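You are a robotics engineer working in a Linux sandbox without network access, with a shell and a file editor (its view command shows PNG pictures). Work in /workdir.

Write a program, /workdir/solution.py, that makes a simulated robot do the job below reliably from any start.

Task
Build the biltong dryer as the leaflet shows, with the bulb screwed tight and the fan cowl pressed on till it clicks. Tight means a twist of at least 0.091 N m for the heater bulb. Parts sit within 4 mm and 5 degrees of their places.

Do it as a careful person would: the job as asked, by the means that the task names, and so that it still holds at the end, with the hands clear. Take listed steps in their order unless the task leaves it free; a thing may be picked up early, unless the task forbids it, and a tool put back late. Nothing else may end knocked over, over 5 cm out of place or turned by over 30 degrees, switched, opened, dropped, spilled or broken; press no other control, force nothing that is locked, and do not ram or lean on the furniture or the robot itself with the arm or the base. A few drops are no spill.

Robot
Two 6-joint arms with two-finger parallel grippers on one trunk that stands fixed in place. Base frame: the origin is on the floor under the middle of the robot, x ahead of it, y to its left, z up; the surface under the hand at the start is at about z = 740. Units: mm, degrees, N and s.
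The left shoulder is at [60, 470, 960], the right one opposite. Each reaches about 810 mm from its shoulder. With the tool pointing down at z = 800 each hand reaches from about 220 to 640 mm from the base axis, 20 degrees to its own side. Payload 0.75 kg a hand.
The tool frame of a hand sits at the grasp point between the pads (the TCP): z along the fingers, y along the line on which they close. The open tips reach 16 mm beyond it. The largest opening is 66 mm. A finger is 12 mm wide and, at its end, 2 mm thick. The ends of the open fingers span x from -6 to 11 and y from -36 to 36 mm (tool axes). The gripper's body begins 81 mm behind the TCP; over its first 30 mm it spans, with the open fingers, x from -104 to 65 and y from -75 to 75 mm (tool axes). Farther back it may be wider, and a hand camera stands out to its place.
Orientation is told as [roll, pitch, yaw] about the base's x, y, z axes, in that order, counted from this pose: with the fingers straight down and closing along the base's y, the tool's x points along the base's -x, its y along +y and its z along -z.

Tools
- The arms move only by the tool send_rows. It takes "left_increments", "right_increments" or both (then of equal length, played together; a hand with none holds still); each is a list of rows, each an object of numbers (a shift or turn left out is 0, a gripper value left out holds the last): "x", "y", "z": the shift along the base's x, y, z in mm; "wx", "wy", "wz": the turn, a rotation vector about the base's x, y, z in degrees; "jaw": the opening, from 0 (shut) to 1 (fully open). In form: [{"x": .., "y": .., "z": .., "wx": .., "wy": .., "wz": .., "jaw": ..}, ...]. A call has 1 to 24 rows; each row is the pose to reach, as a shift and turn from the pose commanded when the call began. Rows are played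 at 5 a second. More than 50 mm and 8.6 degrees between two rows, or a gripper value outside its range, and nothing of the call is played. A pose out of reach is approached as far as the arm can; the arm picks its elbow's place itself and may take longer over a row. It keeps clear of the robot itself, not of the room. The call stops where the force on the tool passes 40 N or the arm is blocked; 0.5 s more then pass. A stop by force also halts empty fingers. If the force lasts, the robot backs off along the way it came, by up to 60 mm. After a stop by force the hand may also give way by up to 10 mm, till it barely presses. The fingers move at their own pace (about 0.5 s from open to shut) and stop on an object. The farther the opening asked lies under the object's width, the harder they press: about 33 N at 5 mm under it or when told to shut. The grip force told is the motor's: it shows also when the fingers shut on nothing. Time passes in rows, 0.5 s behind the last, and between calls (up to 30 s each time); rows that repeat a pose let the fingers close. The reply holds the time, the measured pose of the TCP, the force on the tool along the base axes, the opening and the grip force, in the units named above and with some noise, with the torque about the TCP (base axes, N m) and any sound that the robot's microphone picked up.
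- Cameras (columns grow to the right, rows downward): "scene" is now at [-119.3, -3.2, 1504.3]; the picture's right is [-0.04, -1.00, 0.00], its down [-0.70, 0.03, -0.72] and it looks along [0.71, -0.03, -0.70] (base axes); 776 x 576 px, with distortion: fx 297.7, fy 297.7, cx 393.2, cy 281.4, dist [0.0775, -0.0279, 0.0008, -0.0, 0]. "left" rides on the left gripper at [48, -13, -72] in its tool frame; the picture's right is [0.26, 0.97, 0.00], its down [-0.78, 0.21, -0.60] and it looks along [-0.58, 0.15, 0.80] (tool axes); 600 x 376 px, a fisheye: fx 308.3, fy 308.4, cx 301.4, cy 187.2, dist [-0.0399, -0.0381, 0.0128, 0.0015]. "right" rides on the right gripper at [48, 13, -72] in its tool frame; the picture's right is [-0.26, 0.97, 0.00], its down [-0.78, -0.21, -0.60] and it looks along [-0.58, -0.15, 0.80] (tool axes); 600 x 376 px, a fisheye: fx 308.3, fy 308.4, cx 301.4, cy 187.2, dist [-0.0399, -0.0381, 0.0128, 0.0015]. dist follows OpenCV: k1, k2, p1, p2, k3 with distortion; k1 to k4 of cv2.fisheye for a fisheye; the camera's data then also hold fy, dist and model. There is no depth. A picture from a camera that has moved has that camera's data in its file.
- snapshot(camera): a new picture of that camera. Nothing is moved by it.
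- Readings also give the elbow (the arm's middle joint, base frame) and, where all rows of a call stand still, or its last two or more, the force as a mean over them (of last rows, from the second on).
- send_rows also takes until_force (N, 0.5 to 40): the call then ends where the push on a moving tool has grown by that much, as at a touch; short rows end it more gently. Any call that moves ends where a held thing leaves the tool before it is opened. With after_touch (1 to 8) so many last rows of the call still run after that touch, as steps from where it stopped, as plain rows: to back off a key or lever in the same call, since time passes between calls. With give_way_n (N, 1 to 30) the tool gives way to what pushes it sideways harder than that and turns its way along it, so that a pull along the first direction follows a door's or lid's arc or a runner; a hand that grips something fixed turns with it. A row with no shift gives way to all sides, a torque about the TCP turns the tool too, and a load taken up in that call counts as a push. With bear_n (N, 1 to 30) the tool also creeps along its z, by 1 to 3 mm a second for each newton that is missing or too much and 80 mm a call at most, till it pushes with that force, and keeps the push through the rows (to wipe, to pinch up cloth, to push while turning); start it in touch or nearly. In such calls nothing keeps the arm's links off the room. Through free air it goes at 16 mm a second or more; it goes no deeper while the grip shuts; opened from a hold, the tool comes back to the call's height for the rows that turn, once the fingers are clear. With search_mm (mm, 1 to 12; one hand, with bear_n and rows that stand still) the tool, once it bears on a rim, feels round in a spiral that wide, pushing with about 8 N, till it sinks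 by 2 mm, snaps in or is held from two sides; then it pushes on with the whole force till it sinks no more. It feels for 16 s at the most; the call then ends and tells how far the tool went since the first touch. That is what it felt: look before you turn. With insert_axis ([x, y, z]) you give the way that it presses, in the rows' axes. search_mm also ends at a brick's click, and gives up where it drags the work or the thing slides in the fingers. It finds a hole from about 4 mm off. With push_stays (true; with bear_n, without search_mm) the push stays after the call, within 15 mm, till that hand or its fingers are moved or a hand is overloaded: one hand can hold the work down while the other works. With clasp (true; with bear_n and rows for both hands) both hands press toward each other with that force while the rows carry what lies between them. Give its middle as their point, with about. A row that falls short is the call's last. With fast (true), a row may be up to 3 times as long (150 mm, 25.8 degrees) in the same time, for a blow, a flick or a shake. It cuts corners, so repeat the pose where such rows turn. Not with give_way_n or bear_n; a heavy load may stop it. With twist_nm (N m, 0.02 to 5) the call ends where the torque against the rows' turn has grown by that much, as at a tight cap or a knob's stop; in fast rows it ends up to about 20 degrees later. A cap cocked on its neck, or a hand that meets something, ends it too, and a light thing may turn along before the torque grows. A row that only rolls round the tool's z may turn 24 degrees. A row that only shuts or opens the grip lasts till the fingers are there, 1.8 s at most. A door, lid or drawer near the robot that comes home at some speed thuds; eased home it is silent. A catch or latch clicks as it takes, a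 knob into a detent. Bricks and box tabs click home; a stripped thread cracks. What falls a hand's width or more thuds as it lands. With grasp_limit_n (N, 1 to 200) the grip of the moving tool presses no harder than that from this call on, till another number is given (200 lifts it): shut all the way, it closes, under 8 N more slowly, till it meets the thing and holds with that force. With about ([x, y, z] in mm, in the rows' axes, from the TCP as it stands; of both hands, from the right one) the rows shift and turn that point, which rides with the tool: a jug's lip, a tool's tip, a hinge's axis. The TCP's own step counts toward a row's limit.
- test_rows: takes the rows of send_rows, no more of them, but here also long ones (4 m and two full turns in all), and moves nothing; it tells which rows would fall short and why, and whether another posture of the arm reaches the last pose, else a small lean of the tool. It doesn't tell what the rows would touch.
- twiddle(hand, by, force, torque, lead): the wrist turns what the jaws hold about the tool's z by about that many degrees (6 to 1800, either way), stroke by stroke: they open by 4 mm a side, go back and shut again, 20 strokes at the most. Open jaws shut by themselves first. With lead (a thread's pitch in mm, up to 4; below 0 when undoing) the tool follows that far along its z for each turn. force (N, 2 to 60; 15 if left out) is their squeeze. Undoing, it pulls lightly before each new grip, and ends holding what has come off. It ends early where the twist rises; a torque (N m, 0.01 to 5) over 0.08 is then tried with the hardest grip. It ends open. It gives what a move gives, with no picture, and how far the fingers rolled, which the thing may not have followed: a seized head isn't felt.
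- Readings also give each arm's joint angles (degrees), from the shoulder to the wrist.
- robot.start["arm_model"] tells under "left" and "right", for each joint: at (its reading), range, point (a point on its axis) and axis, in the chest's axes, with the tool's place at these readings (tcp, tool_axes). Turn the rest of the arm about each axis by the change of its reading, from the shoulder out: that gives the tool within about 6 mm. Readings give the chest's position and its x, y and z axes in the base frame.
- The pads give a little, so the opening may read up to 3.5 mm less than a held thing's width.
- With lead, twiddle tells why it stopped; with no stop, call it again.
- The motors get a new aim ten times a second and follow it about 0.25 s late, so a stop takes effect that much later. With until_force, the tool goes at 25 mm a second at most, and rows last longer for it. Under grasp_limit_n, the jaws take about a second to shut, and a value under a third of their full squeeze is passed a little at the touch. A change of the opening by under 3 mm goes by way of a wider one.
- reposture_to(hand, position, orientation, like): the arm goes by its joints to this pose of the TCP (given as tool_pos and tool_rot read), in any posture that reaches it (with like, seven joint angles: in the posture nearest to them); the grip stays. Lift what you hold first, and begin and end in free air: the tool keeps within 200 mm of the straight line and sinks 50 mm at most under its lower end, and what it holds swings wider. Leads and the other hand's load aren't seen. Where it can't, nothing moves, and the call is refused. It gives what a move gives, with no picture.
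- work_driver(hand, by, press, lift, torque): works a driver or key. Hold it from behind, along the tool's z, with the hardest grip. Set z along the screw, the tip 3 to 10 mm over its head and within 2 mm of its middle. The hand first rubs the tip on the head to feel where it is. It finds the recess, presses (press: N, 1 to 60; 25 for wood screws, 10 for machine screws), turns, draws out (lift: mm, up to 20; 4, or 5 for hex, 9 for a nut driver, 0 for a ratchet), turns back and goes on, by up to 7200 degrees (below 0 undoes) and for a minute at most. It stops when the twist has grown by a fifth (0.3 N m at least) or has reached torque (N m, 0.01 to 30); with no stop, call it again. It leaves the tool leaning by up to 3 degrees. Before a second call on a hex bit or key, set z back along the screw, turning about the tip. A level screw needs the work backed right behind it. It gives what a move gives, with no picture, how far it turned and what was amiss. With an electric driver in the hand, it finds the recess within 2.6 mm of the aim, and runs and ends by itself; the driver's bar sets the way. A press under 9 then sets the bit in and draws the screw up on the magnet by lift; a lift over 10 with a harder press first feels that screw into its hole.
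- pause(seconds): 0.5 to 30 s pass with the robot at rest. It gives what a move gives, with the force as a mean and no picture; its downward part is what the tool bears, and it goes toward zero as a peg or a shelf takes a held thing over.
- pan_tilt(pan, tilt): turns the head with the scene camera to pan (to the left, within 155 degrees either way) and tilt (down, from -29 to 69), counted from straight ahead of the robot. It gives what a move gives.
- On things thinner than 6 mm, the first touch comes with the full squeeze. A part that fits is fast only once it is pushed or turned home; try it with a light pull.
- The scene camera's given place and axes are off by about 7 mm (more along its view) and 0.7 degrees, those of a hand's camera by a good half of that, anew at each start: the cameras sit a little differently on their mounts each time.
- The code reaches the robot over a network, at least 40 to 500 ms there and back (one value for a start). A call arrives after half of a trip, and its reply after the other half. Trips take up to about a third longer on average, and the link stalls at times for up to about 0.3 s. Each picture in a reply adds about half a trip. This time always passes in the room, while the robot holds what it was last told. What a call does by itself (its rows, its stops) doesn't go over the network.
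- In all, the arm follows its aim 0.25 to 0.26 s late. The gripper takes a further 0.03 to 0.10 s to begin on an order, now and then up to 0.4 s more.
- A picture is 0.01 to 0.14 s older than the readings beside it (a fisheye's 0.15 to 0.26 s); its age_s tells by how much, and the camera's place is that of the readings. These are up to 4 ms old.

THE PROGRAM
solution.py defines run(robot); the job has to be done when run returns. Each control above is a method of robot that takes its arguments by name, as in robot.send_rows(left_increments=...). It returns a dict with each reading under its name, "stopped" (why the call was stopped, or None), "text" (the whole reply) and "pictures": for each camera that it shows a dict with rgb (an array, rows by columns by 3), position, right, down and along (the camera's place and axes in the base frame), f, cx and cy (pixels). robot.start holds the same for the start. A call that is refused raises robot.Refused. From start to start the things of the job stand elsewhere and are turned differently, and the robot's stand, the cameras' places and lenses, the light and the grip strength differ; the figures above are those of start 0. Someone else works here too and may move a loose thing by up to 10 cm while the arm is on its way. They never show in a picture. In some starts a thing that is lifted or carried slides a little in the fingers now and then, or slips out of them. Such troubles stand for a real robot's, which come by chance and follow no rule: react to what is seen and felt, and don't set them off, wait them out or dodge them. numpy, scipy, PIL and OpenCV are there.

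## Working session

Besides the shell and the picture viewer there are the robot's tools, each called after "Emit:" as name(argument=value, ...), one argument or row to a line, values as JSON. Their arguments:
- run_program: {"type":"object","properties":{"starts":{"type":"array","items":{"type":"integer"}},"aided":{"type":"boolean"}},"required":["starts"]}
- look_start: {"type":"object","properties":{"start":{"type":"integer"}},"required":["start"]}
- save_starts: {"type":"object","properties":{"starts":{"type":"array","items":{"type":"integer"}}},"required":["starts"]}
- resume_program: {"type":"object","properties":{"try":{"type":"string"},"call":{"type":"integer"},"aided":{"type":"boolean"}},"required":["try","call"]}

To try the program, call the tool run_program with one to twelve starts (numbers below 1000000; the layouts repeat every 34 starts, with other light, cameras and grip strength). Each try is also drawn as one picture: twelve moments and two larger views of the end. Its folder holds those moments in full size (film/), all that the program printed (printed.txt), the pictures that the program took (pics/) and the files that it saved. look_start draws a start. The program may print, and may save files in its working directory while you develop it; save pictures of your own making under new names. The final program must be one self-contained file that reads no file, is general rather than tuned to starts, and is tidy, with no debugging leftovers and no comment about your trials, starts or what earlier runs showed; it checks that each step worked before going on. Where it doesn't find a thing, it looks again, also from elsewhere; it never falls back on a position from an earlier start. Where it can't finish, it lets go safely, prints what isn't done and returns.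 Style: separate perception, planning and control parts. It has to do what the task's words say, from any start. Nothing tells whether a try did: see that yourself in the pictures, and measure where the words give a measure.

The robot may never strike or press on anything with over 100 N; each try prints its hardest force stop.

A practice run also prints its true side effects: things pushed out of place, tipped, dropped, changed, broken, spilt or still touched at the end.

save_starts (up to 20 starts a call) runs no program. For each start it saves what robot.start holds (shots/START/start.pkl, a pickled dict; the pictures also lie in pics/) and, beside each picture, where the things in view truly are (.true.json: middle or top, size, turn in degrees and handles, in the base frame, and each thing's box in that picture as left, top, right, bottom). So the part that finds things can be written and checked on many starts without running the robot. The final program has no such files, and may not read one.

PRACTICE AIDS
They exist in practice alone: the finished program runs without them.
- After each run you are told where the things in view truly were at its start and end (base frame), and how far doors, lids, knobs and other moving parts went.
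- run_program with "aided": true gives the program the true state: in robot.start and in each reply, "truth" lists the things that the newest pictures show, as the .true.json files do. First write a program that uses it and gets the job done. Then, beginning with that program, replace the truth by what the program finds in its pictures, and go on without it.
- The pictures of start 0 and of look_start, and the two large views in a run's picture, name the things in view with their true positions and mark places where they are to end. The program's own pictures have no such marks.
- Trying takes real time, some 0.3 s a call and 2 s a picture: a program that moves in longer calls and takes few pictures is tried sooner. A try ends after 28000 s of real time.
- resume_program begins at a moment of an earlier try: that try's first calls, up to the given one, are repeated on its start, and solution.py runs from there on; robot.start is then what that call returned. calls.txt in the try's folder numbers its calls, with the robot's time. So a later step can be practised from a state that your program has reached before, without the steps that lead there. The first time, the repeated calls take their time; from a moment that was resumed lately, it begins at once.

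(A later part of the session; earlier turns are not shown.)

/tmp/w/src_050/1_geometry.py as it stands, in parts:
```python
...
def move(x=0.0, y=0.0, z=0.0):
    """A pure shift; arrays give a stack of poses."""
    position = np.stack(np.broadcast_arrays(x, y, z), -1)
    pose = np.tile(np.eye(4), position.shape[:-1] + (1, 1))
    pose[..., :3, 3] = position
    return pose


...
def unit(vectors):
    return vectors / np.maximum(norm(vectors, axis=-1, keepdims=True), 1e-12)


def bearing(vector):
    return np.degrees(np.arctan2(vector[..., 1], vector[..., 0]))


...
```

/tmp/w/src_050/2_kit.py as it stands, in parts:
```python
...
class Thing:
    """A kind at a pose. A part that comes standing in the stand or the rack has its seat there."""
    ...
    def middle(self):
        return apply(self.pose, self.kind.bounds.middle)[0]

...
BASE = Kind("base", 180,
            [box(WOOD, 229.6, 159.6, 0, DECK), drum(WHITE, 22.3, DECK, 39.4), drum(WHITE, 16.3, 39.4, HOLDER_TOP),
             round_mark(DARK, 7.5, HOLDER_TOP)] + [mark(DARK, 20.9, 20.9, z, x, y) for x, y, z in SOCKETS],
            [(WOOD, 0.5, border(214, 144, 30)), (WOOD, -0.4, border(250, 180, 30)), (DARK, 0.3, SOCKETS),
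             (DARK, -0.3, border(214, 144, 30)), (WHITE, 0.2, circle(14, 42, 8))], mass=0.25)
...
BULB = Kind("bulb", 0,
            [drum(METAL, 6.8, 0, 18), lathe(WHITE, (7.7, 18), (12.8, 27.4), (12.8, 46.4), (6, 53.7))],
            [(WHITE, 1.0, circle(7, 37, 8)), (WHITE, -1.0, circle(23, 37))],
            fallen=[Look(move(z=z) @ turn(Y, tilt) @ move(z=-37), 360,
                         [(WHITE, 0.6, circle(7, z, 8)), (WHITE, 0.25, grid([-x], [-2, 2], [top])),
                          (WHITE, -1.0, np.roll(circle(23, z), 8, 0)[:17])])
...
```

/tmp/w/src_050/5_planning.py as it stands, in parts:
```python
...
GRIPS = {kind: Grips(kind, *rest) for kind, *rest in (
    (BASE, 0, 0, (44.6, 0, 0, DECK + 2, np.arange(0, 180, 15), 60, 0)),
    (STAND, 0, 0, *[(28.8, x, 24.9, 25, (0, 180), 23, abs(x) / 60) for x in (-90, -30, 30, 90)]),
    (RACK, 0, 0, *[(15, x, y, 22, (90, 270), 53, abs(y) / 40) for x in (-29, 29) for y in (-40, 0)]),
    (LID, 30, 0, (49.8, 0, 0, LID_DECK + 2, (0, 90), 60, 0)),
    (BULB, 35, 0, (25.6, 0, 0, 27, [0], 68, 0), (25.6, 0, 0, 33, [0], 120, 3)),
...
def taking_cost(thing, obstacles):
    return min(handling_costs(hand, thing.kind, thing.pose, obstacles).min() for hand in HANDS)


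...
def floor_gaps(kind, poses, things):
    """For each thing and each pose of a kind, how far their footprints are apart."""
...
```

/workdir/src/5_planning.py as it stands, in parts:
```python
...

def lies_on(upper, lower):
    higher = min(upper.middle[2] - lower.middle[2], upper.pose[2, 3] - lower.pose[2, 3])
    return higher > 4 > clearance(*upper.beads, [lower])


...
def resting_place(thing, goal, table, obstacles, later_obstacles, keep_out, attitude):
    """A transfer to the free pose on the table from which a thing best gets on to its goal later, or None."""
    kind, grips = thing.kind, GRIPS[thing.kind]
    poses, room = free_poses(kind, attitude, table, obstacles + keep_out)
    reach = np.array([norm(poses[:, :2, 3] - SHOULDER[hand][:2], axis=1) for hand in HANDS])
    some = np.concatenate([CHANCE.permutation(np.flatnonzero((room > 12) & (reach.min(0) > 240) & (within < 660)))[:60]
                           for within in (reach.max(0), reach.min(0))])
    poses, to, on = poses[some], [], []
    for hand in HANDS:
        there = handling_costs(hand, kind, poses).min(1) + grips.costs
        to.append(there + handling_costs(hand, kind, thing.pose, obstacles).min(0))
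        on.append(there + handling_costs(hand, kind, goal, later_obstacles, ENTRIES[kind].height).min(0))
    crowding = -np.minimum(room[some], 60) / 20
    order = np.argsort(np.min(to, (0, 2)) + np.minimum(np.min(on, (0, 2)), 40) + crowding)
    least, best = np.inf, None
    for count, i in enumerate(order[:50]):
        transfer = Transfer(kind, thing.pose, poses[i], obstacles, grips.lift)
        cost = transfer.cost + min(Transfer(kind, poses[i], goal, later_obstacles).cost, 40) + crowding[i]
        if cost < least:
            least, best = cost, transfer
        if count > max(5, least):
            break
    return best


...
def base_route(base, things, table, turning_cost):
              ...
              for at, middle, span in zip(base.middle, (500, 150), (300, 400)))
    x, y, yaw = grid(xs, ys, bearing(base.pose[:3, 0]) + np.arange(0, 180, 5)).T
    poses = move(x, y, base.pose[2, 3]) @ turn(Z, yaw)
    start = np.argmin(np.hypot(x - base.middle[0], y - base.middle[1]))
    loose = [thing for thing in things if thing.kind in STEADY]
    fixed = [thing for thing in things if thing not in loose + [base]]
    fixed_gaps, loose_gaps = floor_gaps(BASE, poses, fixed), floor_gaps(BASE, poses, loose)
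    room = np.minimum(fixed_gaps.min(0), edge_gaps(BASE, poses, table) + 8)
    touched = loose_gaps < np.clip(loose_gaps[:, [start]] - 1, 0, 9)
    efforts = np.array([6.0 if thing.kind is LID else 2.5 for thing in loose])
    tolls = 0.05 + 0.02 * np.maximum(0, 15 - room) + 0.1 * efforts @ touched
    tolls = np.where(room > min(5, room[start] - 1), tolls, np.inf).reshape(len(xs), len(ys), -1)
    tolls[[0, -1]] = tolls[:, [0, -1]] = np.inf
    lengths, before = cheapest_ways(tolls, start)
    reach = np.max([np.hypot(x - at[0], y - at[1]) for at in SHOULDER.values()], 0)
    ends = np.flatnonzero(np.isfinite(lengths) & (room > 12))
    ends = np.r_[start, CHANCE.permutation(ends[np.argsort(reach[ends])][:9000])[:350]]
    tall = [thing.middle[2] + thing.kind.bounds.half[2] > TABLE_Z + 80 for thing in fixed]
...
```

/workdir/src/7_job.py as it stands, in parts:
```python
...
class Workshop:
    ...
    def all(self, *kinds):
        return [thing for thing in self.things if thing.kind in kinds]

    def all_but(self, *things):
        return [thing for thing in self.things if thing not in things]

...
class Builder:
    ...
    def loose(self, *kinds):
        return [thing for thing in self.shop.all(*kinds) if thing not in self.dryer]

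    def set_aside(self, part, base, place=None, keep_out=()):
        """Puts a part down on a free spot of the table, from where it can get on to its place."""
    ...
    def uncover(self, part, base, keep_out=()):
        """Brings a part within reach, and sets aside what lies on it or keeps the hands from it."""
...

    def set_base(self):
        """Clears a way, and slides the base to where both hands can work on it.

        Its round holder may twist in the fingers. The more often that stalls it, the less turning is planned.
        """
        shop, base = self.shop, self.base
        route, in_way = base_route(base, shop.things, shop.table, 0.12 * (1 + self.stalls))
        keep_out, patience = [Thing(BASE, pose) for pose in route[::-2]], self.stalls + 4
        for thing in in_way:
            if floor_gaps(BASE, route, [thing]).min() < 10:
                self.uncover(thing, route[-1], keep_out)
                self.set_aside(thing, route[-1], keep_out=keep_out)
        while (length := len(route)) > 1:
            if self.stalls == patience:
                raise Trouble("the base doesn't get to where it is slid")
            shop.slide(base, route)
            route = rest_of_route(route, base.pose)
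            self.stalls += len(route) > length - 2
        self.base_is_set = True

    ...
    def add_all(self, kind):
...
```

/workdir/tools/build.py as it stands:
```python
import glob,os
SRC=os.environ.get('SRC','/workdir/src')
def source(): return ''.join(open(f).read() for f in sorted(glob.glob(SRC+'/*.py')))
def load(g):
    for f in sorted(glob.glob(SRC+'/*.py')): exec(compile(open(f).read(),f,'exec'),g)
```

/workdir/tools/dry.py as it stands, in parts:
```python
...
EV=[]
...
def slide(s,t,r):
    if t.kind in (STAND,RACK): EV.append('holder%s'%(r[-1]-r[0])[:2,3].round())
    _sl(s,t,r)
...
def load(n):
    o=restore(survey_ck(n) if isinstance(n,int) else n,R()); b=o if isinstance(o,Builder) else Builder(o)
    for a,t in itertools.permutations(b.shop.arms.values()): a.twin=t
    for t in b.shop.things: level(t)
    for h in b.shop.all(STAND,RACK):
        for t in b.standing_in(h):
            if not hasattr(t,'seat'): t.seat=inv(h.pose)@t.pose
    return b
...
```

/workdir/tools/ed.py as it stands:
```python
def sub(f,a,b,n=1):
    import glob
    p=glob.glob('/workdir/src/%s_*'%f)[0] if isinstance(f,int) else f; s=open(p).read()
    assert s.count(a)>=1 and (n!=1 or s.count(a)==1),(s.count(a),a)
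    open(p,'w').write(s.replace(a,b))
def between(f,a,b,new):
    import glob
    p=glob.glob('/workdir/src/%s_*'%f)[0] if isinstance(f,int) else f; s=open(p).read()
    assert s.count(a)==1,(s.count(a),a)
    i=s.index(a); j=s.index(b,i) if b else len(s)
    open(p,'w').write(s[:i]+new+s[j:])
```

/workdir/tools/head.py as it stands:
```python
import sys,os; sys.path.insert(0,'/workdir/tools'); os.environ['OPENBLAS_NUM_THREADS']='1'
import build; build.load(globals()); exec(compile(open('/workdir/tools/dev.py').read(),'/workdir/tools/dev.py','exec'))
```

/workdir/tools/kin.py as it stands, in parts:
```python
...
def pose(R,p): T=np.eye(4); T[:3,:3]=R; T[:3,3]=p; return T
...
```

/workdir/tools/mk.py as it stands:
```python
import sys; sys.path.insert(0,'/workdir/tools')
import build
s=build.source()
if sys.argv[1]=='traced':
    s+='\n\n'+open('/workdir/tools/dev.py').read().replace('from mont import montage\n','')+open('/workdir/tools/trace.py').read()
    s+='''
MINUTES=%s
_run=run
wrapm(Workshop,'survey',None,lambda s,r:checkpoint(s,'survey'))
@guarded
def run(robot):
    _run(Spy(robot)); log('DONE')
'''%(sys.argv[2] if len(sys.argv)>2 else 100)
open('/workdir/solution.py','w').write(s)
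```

View /workdir/view/a.png

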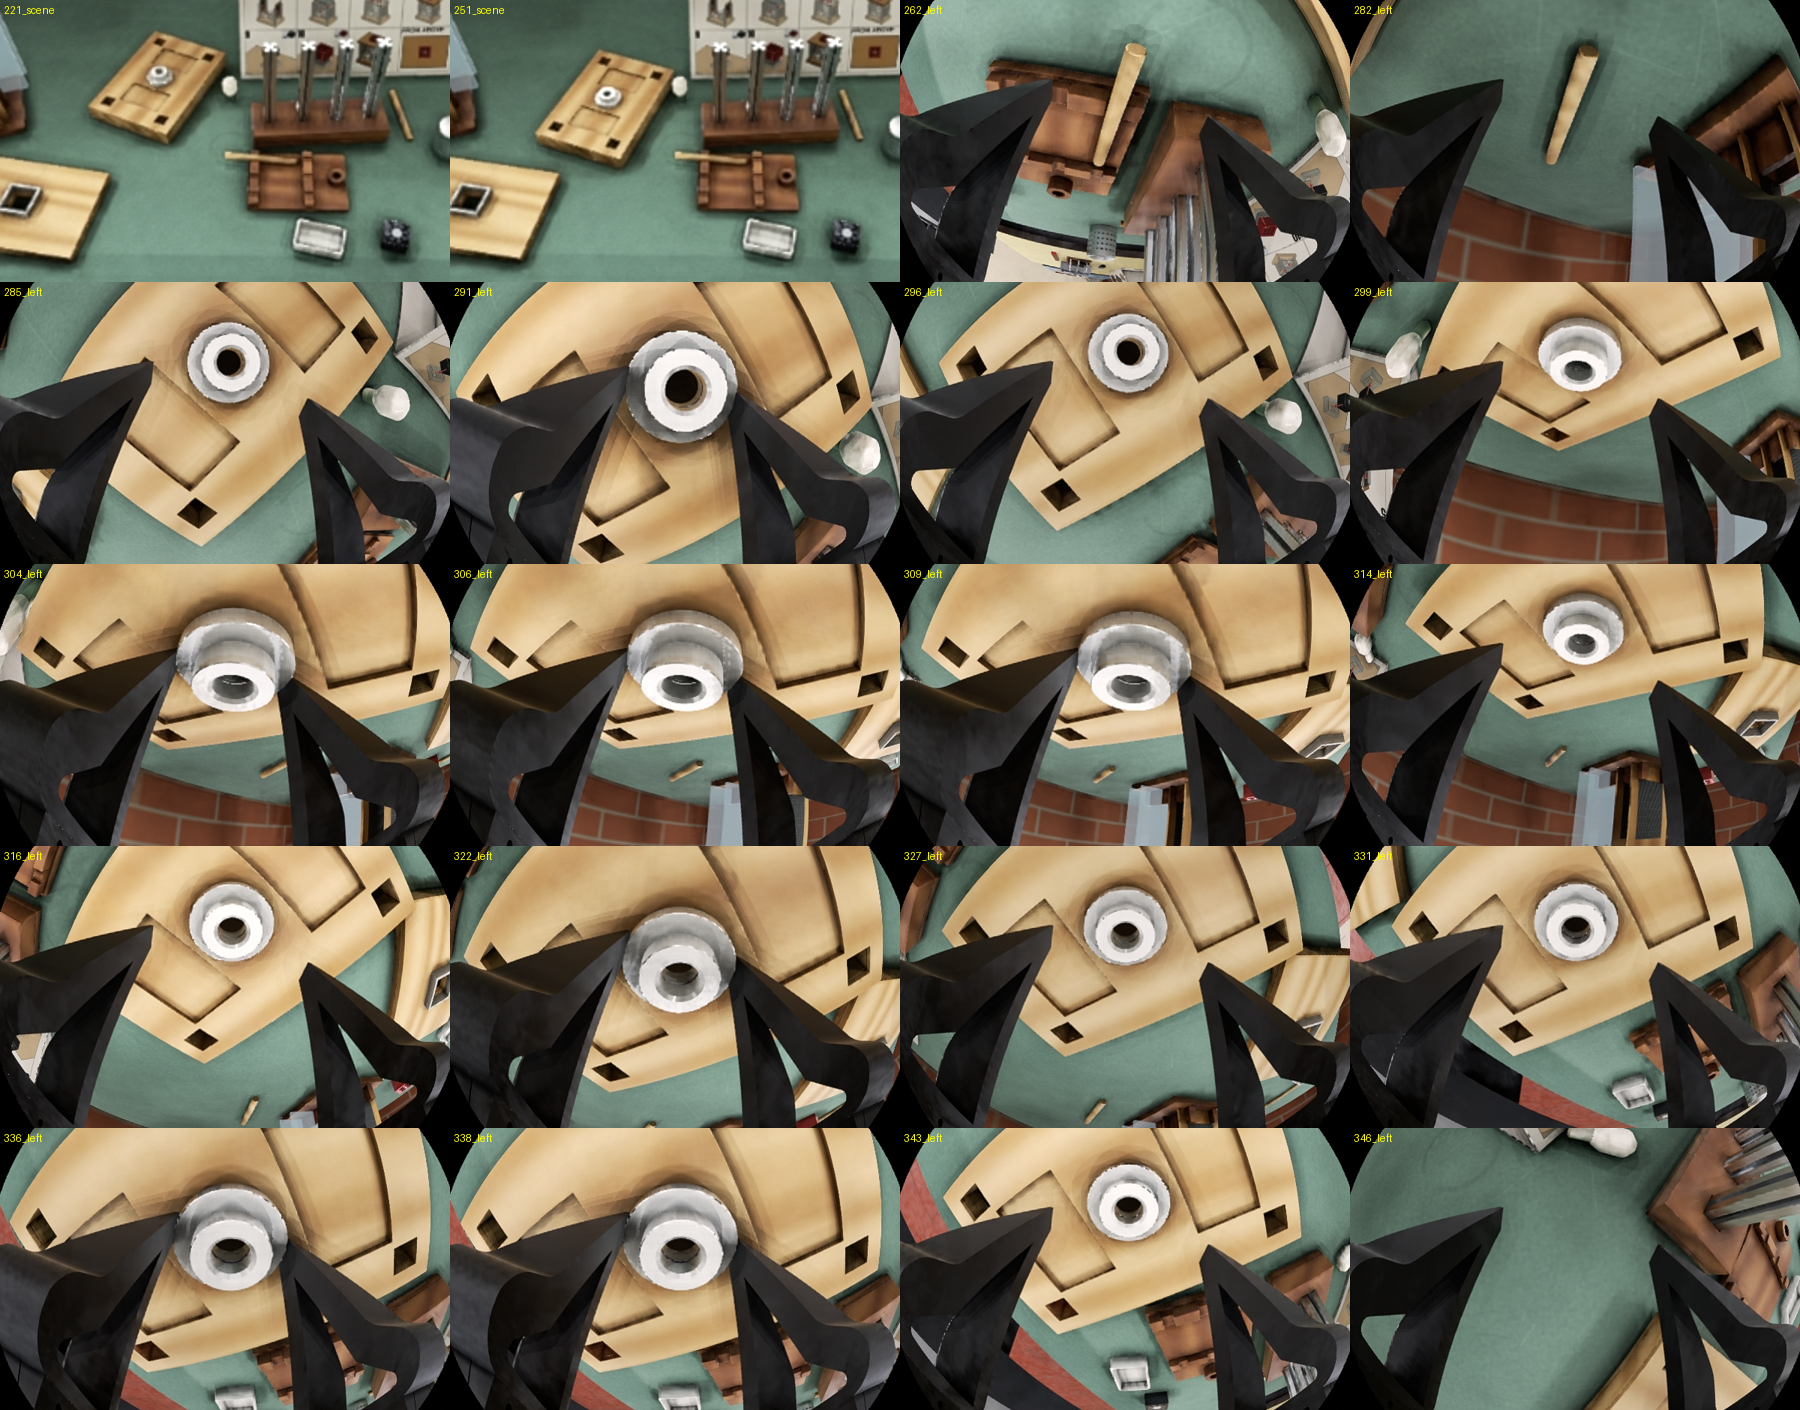

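```bash
cd /workdir; cat > /tmp/w/e.py <<'E'
exec(open('/workdir/tools/ed.py').read())
sub(5,'''def lies_on(upper, lower):''','''def berth(kind):
    """The room that is left round a loose part of a kind. The bulb topples at a touch."""
    return 34 if kind is BULB else 9


def lies_on(upper, lower):''')
sub(5,'''    some = np.concatenate([CHANCE.permutation(np.flatnonzero((room > 12) & (reach.min(0) > 240) & (within < 660)))[:60]
''','''    free = (room > berth(kind) + 3) & (reach.min(0) > 240)
    some = np.concatenate([CHANCE.permutation(np.flatnonzero(free & (within < 660)))[:60]
''')
sub(5,'''    touched = loose_gaps < np.clip(loose_gaps[:, [start]] - 1, 0, 9)
''','''    berths = np.array([berth(thing.kind) for thing in loose])[:, None]
    touched = loose_gaps < np.clip(loose_gaps[:, [start]] - 1, berths - 9, berths)
''')
sub(7,'''    def set_base(self):
''','''    def clear_way(self, route, things, share=1.0):
        """Sets aside those of the things that the base would pass by less than a share of their berth."""
        keep_out = [Thing(BASE, pose) for pose in route[::-2]]
        for thing in things:
            if floor_gaps(BASE, route, [thing]).min() < share * berth(thing.kind) + 1:
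                self.uncover(thing, route[-1], keep_out)
                self.set_aside(thing, route[-1], keep_out=keep_out)

    def set_base(self):
''')
sub(7,'''        keep_out, patience = [Thing(BASE, pose) for pose in route[::-2]], self.stalls + 4
        for thing in in_way:
            if floor_gaps(BASE, route, [thing]).min() < 10:
                self.uncover(thing, route[-1], keep_out)
                self.set_aside(thing, route[-1], keep_out=keep_out)
''','''        patience = self.stalls + 4
        self.clear_way(route, in_way)
''')
sub(7,'''            shop.slide(base, route)
''','''            self.clear_way(route, self.loose(BULB), 0.5)
            shop.slide(base, route)
''')
E
python /tmp/w/e.py
cat > /tmp/w/bg.py <<'E'
import sys
args=sys.argv[1:]; sys.argv=sys.argv[:1]; __name__='x'
exec(open('/workdir/tools/dry.py').read())
_br=base_route
def base_route(base,things,*a):
    r,w=_br(base,things,*a); global RT; RT=r
    bl=[t for t in things if t.kind is BULB]
    g=floor_gaps(BASE,r,bl)[0]; EV.append('bulb@%d,%d gap0 %d min %d'%(*bl[0].middle[:2],g[0],g.min())); return r,w
for n in args:
    CHANCE=np.random.default_rng(0); [l.clear() for g in GRIPS.values() for l in g.tried.values()]; EV.clear(); t=time.time()
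    try:
        b=load(int(n)); bl=b.shop.all(BULB)[0]
        if bl.middle[1]<-130 or bl.middle[1]>560: print(n,'far',bl.middle[:2].round()); continue
        b.set_base(); EV.append('@%d,%d,%d'%(*b.base.pose[:2,3],bearing(b.base.pose[:3,0]))); EV.append('then %d'%floor_gaps(BASE,RT,[bl]).min())
        b.add_all(BULB)
    except Exception as e: EV.append('FAILED %r'%e)
    print(n,'%.0fs'%(time.time()-t),' '.join(EV),flush=True)
E
export OMP_NUM_THREADS=1 OPENBLAS_NUM_THREADS=1
(timeout 200 python /tmp/w/bg.py $(seq 0 2 33) > /tmp/w/bg0.txt 2>&1 & timeout 200 python /tmp/w/bg.py $(seq 1 2 33) > /tmp/w/bg1.txt 2>&1; wait); sort -n /tmp/w/bg0.txt /tmp/w/bg1.txt
```

```text
0 far [ 412. -391.]
1 12s bulb@598,75 gap0 95 min 37 cowl>0 dish>0 rod>1 @360,151,19 then 37 bulbL2
2 12s bulb@378,-71 gap0 231 min 86 cowl>0 dish>1 rod>0 @356,149,-83 then 86 bulbL1
3 10s bulb@332,-71 gap0 87 min 23 cowl>0 bulb>1 @349,81,88 then 215 bulbL0
4 far [ 485. -444.]
5 far [ 294. -319.]
6 far [ 390. -425.]
7 12s bulb@432,7 gap0 19 min 3 cowl>0 dish>1 bulb>1 @414,114,165 then 370 bulbL1
8 far [ 259. -321.]
9 14s bulb@343,163 gap0 148 min -65 cowl>0 dish>1 shie>0 bulb>0 @367,104,87 then 284 bulbL0
10 7s bulb@686,108 gap0 35 min 35 @402,65,-3 then 35 bulbL6
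11 9s bulb@307,-43 gap0 78 min 52 cowl>0 dish>0 @331,150,103 then 52 bulbL1
12 far [ 656. -240.]
13 far [ 427. -369.]
14 far [ 301. -530.]
15 far [ 442. -175.]
16 far [ 287. -289.]
17 9s bulb@283,-39 gap0 33 min 33 @366,116,85 then 33 bulbL1
18 far [ 591. -296.]
19 11s bulb@454,-59 gap0 107 min 72 cowl>0 rod>1 @315,138,93 then 72 bulbR2
20 far [ 296. -309.]
21 11s bulb@639,-96 gap0 200 min 145 dish>0 dish>1 @370,100,0 then 145 post>1 post>0 bulbR8
22 far [ 622. -187.]
23 far [ 523. -186.]
24 12s bulb@438,33 gap0 93 min -5 cowl>0 bulb>1 @366,126,-2 then 331 bulbL0
25 far [ 270. -269.]
26 8s bulb@624,-25 gap0 79 min 79 cowl>0 dish>0 @337,87,88 then 79 post>1 bulbR8
27 far [ 626. -223.]
28 7s bulb@503,-120 gap0 75 min 75 cowl>1 @365,92,-1 then 75 bulbR2
29 far [ 236. -383.]
30 9s bulb@579,96 gap0 67 min 67 dish>0 @381,114,81 then 67 bulbL2
31 far [ 246. -343.]
32 far [ 460. -429.]
33 9s bulb@261,57 gap0 69 min 69 @424,109,89 then 69 bulbL0
```

```bash
cd /workdir; grep -i -E "(aside|put_down).*bulb" runs/0[34]*/log.txt | cut -c1-170 | tail -30; echo; grep -h -i "bulb" runs/0[345]*/printed.txt | grep -i trouble | cut -c1-80 | sort | uniq -c
```

```text
runs/037_start37/log.txt:ASIDE bulb [333.1 -72.3 766.5] yaw 1.1 lean 0.6 [0.81 0.93]
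runs/037_start37/log.txt:  put_down bulb:0.79(97) (-0.5 0.3 -0.9 -0.1 -0.1 0)
runs/037_start43/log.txt:ASIDE bulb [342.7 163.6 766.8] yaw 0.5 lean 0.8 [0.78 0.94]
runs/037_start43/log.txt:  put_down bulb:0.71(106) (-0.5 0.1 -1 -0.3 -1.5 0)
runs/040_start75/log.txt:ASIDE bulb [433.    7.4 766.4] yaw 1.5 lean 1.3 [0.8  0.92]
runs/040_start75/log.txt:  put_down bulb:0.77(106) (0.2 0.2 -0.3 0 0.4 0)
runs/040_start84/log.txt:ASIDE bulb [ 285.7 -288.7  766.1] yaw -0.0 lean 1.8 [0.78 0.97]
runs/040_start84/log.txt:  put_down bulb:0.80(105) (0.7 0.2 -0.2 0.1 1.9 0)
runs/040_start91/log.txt:ASIDE bulb [ 523.  -185.7  765. ] yaw -143.6 lean 25.9 [0.59 0.91]
runs/040_start91/log.txt:  put_down bulb:0.60(132) (-5.7 -0.4 -0.6 0 2.5 0.2)
runs/045_start58/log.txt:ASIDE bulb [438.1  33.2 766.4] yaw -2.4 lean 0.2 [0.81 0.93]
runs/045_start58/log.txt:  put_down bulb:0.80(107) (0 0.1 0 0.1 0.5 0.1)
runs/046_start143/log.txt:ASIDE bulb [431.6   8.8 766.4] yaw -3.0 lean 0.5 []
runs/046_start143/log.txt:  put_down bulb:0.78(106) (0.8 -0.4 0.1 0.1 1 0.1)
runs/046_start145/log.txt:ASIDE bulb [342.9 163.5 766.6] yaw -2.3 lean 0.1 []
runs/046_start145/log.txt:  put_down bulb:0.76(111) (-0.4 -0.3 -1.2 -0.1 -0.4 0)
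runs/046_start163/log.txt:ASIDE bulb [ 626.1 -223.1  765.7] yaw 1.2 lean 0.3 []
runs/046_start163/log.txt:  put_down bulb:0.77(119) (0.5 0.2 0.3 0 -2.5 0)
runs/048_start193/log.txt:ASIDE bulb [ 522.7 -186.1  765.4] yaw -140.4 lean 33.0 []
runs/048_start193/log.txt:  put_down bulb:0.64(128) (0.4 -0.4 -0.5 -0.1 -2.4 0.5)
runs/049_start211/log.txt:ASIDE bulb [432.5   7.1 766.3] yaw 1.1 lean 0.1 []
runs/049_start211/log.txt:  put_down bulb:0.78(105) (-0.3 0.4 -0.3 0 0.8 0)
runs/049_start213/log.txt:ASIDE bulb [343.3 163.2 767.1] yaw 1.3 lean 0.2 []
runs/049_start213/log.txt:  put_down bulb:0.75(103) (0 0.4 -0.1 -0.1 0.2 0)

      1 EXC Trouble('the fingers missed the bulb')
      6 Trouble: the bulb can't be taken anywhere
      1 Trouble: the bulb isn't where it was
      1 Trouble: the bulb slipped out of the fingers
```

```bash
cd /workdir; cat > /tmp/w/e.py <<'E'
exec(open('/workdir/tools/ed.py').read())
sub(7,'''        """Sets aside those of the things that the base would pass by less than a share of their berth."""
''','''        """Sets aside what the base would run into, and what is easy to take and lies within a share of its berth."""
''')
sub(7,'''            if floor_gaps(BASE, route, [thing]).min() < share * berth(thing.kind) + 1:
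''','''            gap = floor_gaps(BASE, route, [thing]).min()
            if gap < 0 or (gap < share * berth(thing.kind) + 1 and taking_cost(thing, self.shop.all_but(thing)) < 25):
''')
E
python /tmp/w/e.py
export OMP_NUM_THREADS=1 OPENBLAS_NUM_THREADS=1
cat > /tmp/w/bg2.py <<'E'
import sys
args=sys.argv[1:]; sys.argv=sys.argv[:1]; __name__='x'
exec(open('/workdir/tools/dry.py').read())
for n in args:
    CHANCE=np.random.default_rng(1); [l.clear() for g in GRIPS.values() for l in g.tried.values()]; EV.clear(); t=time.time()
    try:
        b=load(int(n)); bl=b.shop.all(BULB)[0]
        while floor_gaps(BASE,b.base.pose[None],[bl]).min()>8: b.base.pose=move(*unit((bl.middle-b.base.middle)[:2])*2)@b.base.pose
        b.set_base(); EV.append('@%d,%d,%d'%(*b.base.pose[:2,3],bearing(b.base.pose[:3,0]))); b.add_all(BULB)
    except Exception as e: EV.append('FAILED %r'%e)
    print(n,'%.0fs'%(time.time()-t),' '.join(EV),flush=True)
E
(timeout 100 python /tmp/w/bg2.py 1 10 30 > /tmp/w/bg0.txt 2>&1 & timeout 100 python tools/dry.py 3 > /tmp/w/bg1.txt 2>&1; wait); cat /tmp/w/bg0.txt /tmp/w/bg1.txt
cat runs/050_start263/printed.txt; grep reposture runs/050_start263/calls.txt | tr '\n' ' '; echo; ls runs/050_start263/pics | grep scene.png | sort -n | tr '\n' ' '
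```

```text
1 15s cowl>0 dish>0 bulb>6 rod>1 @362,153,13 bulbL0
10 9s bulb>11 @410,77,-7 bulbL0
30 11s bulb>3 @402,144,82 bulbL0
3 38s cowl>0 bulb>1 @350,79,88 bulbL0 dishR6 rod>2 dishL13 shieR1 postR5 postR3 postR2 postR1 meshL1r0 meshL11r0 paneL3r7 paneL6r14 rodR4 rodR14 rodR15 lidL1 fanR5 cowlL1
Trouble: the left arm was stopped on its way
Trouble: the left arm was stopped on its way
Trouble: the left arm was stopped on its way
Trouble: the left arm was stopped on its way
The dryer is built.
1 0.9 s reposture_to 3 6.1 s reposture_to 148 384.3 s reposture_to 150 387.2 s reposture_to 162 407.5 s reposture_to 165 412.7 s reposture_to 221 521.3 s reposture_to 224 524.5 s reposture_to 229 537.1 s reposture_to 235 550.1 s reposture_to 238 553.3 s reposture_to 243 566.5 s reposture_to 249 579.1 s reposture_to 252 582.4 s reposture_to 257 594.8 s reposture_to 263 607.5 s reposture_to 266 610.6 s reposture_to 271 623.8 s reposture_to 888 1983.9 s reposture_to 891 1991.8 s reposture_to 
000_scene.png 009_scene.png 
```

View /workdir/runs/050_start263/film.png

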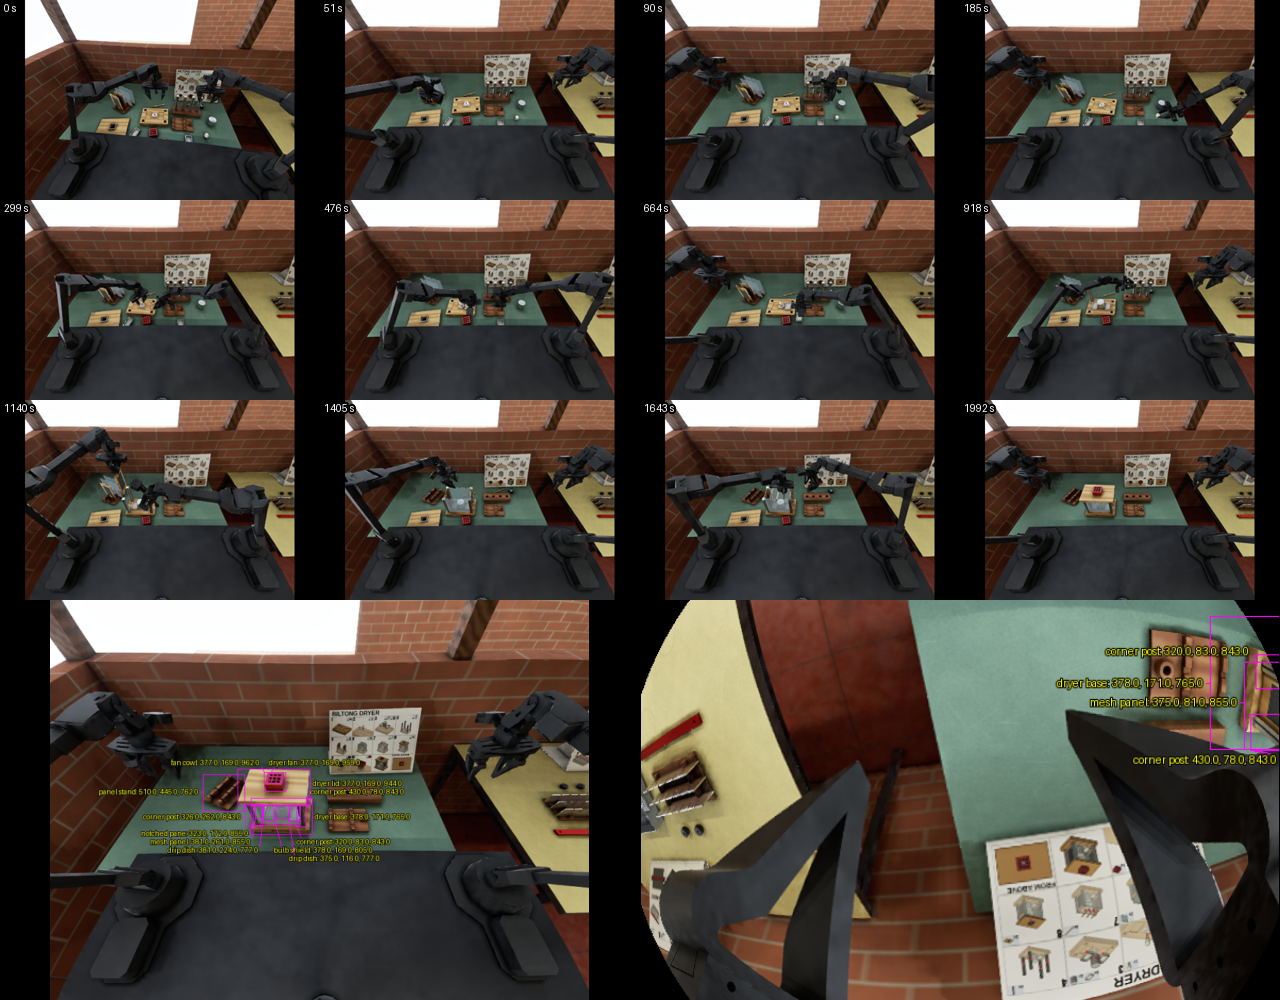

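```bash
cd /workdir; export OMP_NUM_THREADS=1 OPENBLAS_NUM_THREADS=1
(timeout 130 python tools/dry.py -s3 1 7 18 > /tmp/w/bg0.txt 2>&1 & timeout 130 python tools/dry.py -s3 10 27 23 > /tmp/w/bg1.txt 2>&1; wait); cat /tmp/w/bg0.txt /tmp/w/bg1.txt
cp solution.py /tmp/w/solution_050.py; python tools/mk.py final; cp -r src /tmp/w/src_051; diff /tmp/w/solution_050.py solution.py; awk 'length>120' solution.py | wc -l; python -c "import solution; print(solution.run)"; grep -n -E "open\(|pickle|imwrite|\.save\(" solution.py
```

```text
1 39s cowl>0 dish>0 rod>1 @361,153,18 bulbL2 dishL5 dishL7 shieR3 postL5 postR3 postR1 postL5 meshL0r0 meshL0r0 paneL3r7 paneL2r7 rodL1 rodL6 rodR10 lidL0 fan>0 fanL3 cowlL1
7 37s cowl>0 dish>1 bulb>1 @415,115,165 bulbL1 dishL5 dishR10 shieR3 rod>8 postR9 postR21 postR3 postR5 meshL0r0 meshL9r0 paneL2r7 paneL2r7 rodL1 rodL3 rodR6 lidL0 fanR9 cowlL1
18 31s cowl>0 dish>3 rod>1 @344,133,-92 bulbR2 dishL5 dishL7 shieR2 postR14 postR6 postR4 postR2 meshL1r0 meshL1r0 paneL2r7 paneL5r14 rodL0 rodR6 rodL8 lidL0 fanR7 cowlL1
10 31s @402,67,-2 bulbL6 dishR6 rod>6 dishR8 shieR1 postR17 postR4 postR4 postR2 meshL1r0 meshL5r0 paneL3r7 paneL9r7 rodL1 rodR3 rodR4 lidL1 fanR5 cowlR5
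27 42s cowl>0 @356,150,-3 bulb>14 bulbR3 dishL6 rod>3 dishL7 shieR3 postR5 postR2 postR3 postL13 meshL0r0 meshL1r0 paneL1r0 paneL3r7 rodL1 rodL6 rodR6 lidL0 fan>0 fanL3 cowlL1
23 43s @375,81,76 bulb>10 bulbR3 dishR8 dishL9 shieR1 rod>5 postR5 postR5 postR2 postR2 meshL0r0 meshL5r0 paneL0r0 paneL2r0 rodL1 rodL7 rodL13 lidL1 fanR5 cowlL2
1450a1451,1455
> def berth(kind):
>     """The room that is left round a loose part of a kind. The bulb topples at a touch."""
>     return 34 if kind is BULB else 9
> 
> 
1487c1492,1493
<     some = np.concatenate([CHANCE.permutation(np.flatnonzero((room > 12) & (reach.min(0) > 240) & (within < 660)))[:60]
---
>     free = (room > berth(kind) + 3) & (reach.min(0) > 240)
>     some = np.concatenate([CHANCE.permutation(np.flatnonzero(free & (within < 660)))[:60]
1641c1647,1648
<     touched = loose_gaps < np.clip(loose_gaps[:, [start]] - 1, 0, 9)
---
>     berths = np.array([berth(thing.kind) for thing in loose])[:, None]
>     touched = loose_gaps < np.clip(loose_gaps[:, [start]] - 1, berths - 9, berths)
2344a2352,2360
>     def clear_way(self, route, things, share=1.0):
>         """Sets aside what the base would run into, and what is easy to take and lies within a share of its berth."""
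>         keep_out = [Thing(BASE, pose) for pose in route[::-2]]
>         for thing in things:
>             gap = floor_gaps(BASE, route, [thing]).min()
>             if gap < 0 or (gap < share * berth(thing.kind) + 1 and taking_cost(thing, self.shop.all_but(thing)) < 25):
>                 self.uncover(thing, route[-1], keep_out)
>                 self.set_aside(thing, route[-1], keep_out=keep_out)
> 
2352,2356c2368,2369
<         keep_out, patience = [Thing(BASE, pose) for pose in route[::-2]], self.stalls + 4
<         for thing in in_way:
<             if floor_gaps(BASE, route, [thing]).min() < 10:
<                 self.uncover(thing, route[-1], keep_out)
<                 self.set_aside(thing, route[-1], keep_out=keep_out)
---
>         patience = self.stalls + 4
>         self.clear_way(route, in_way)
2359a2373
>             self.clear_way(route, self.loose(BULB), 0.5)
0
<function run at 0x7f0531df0360>
```

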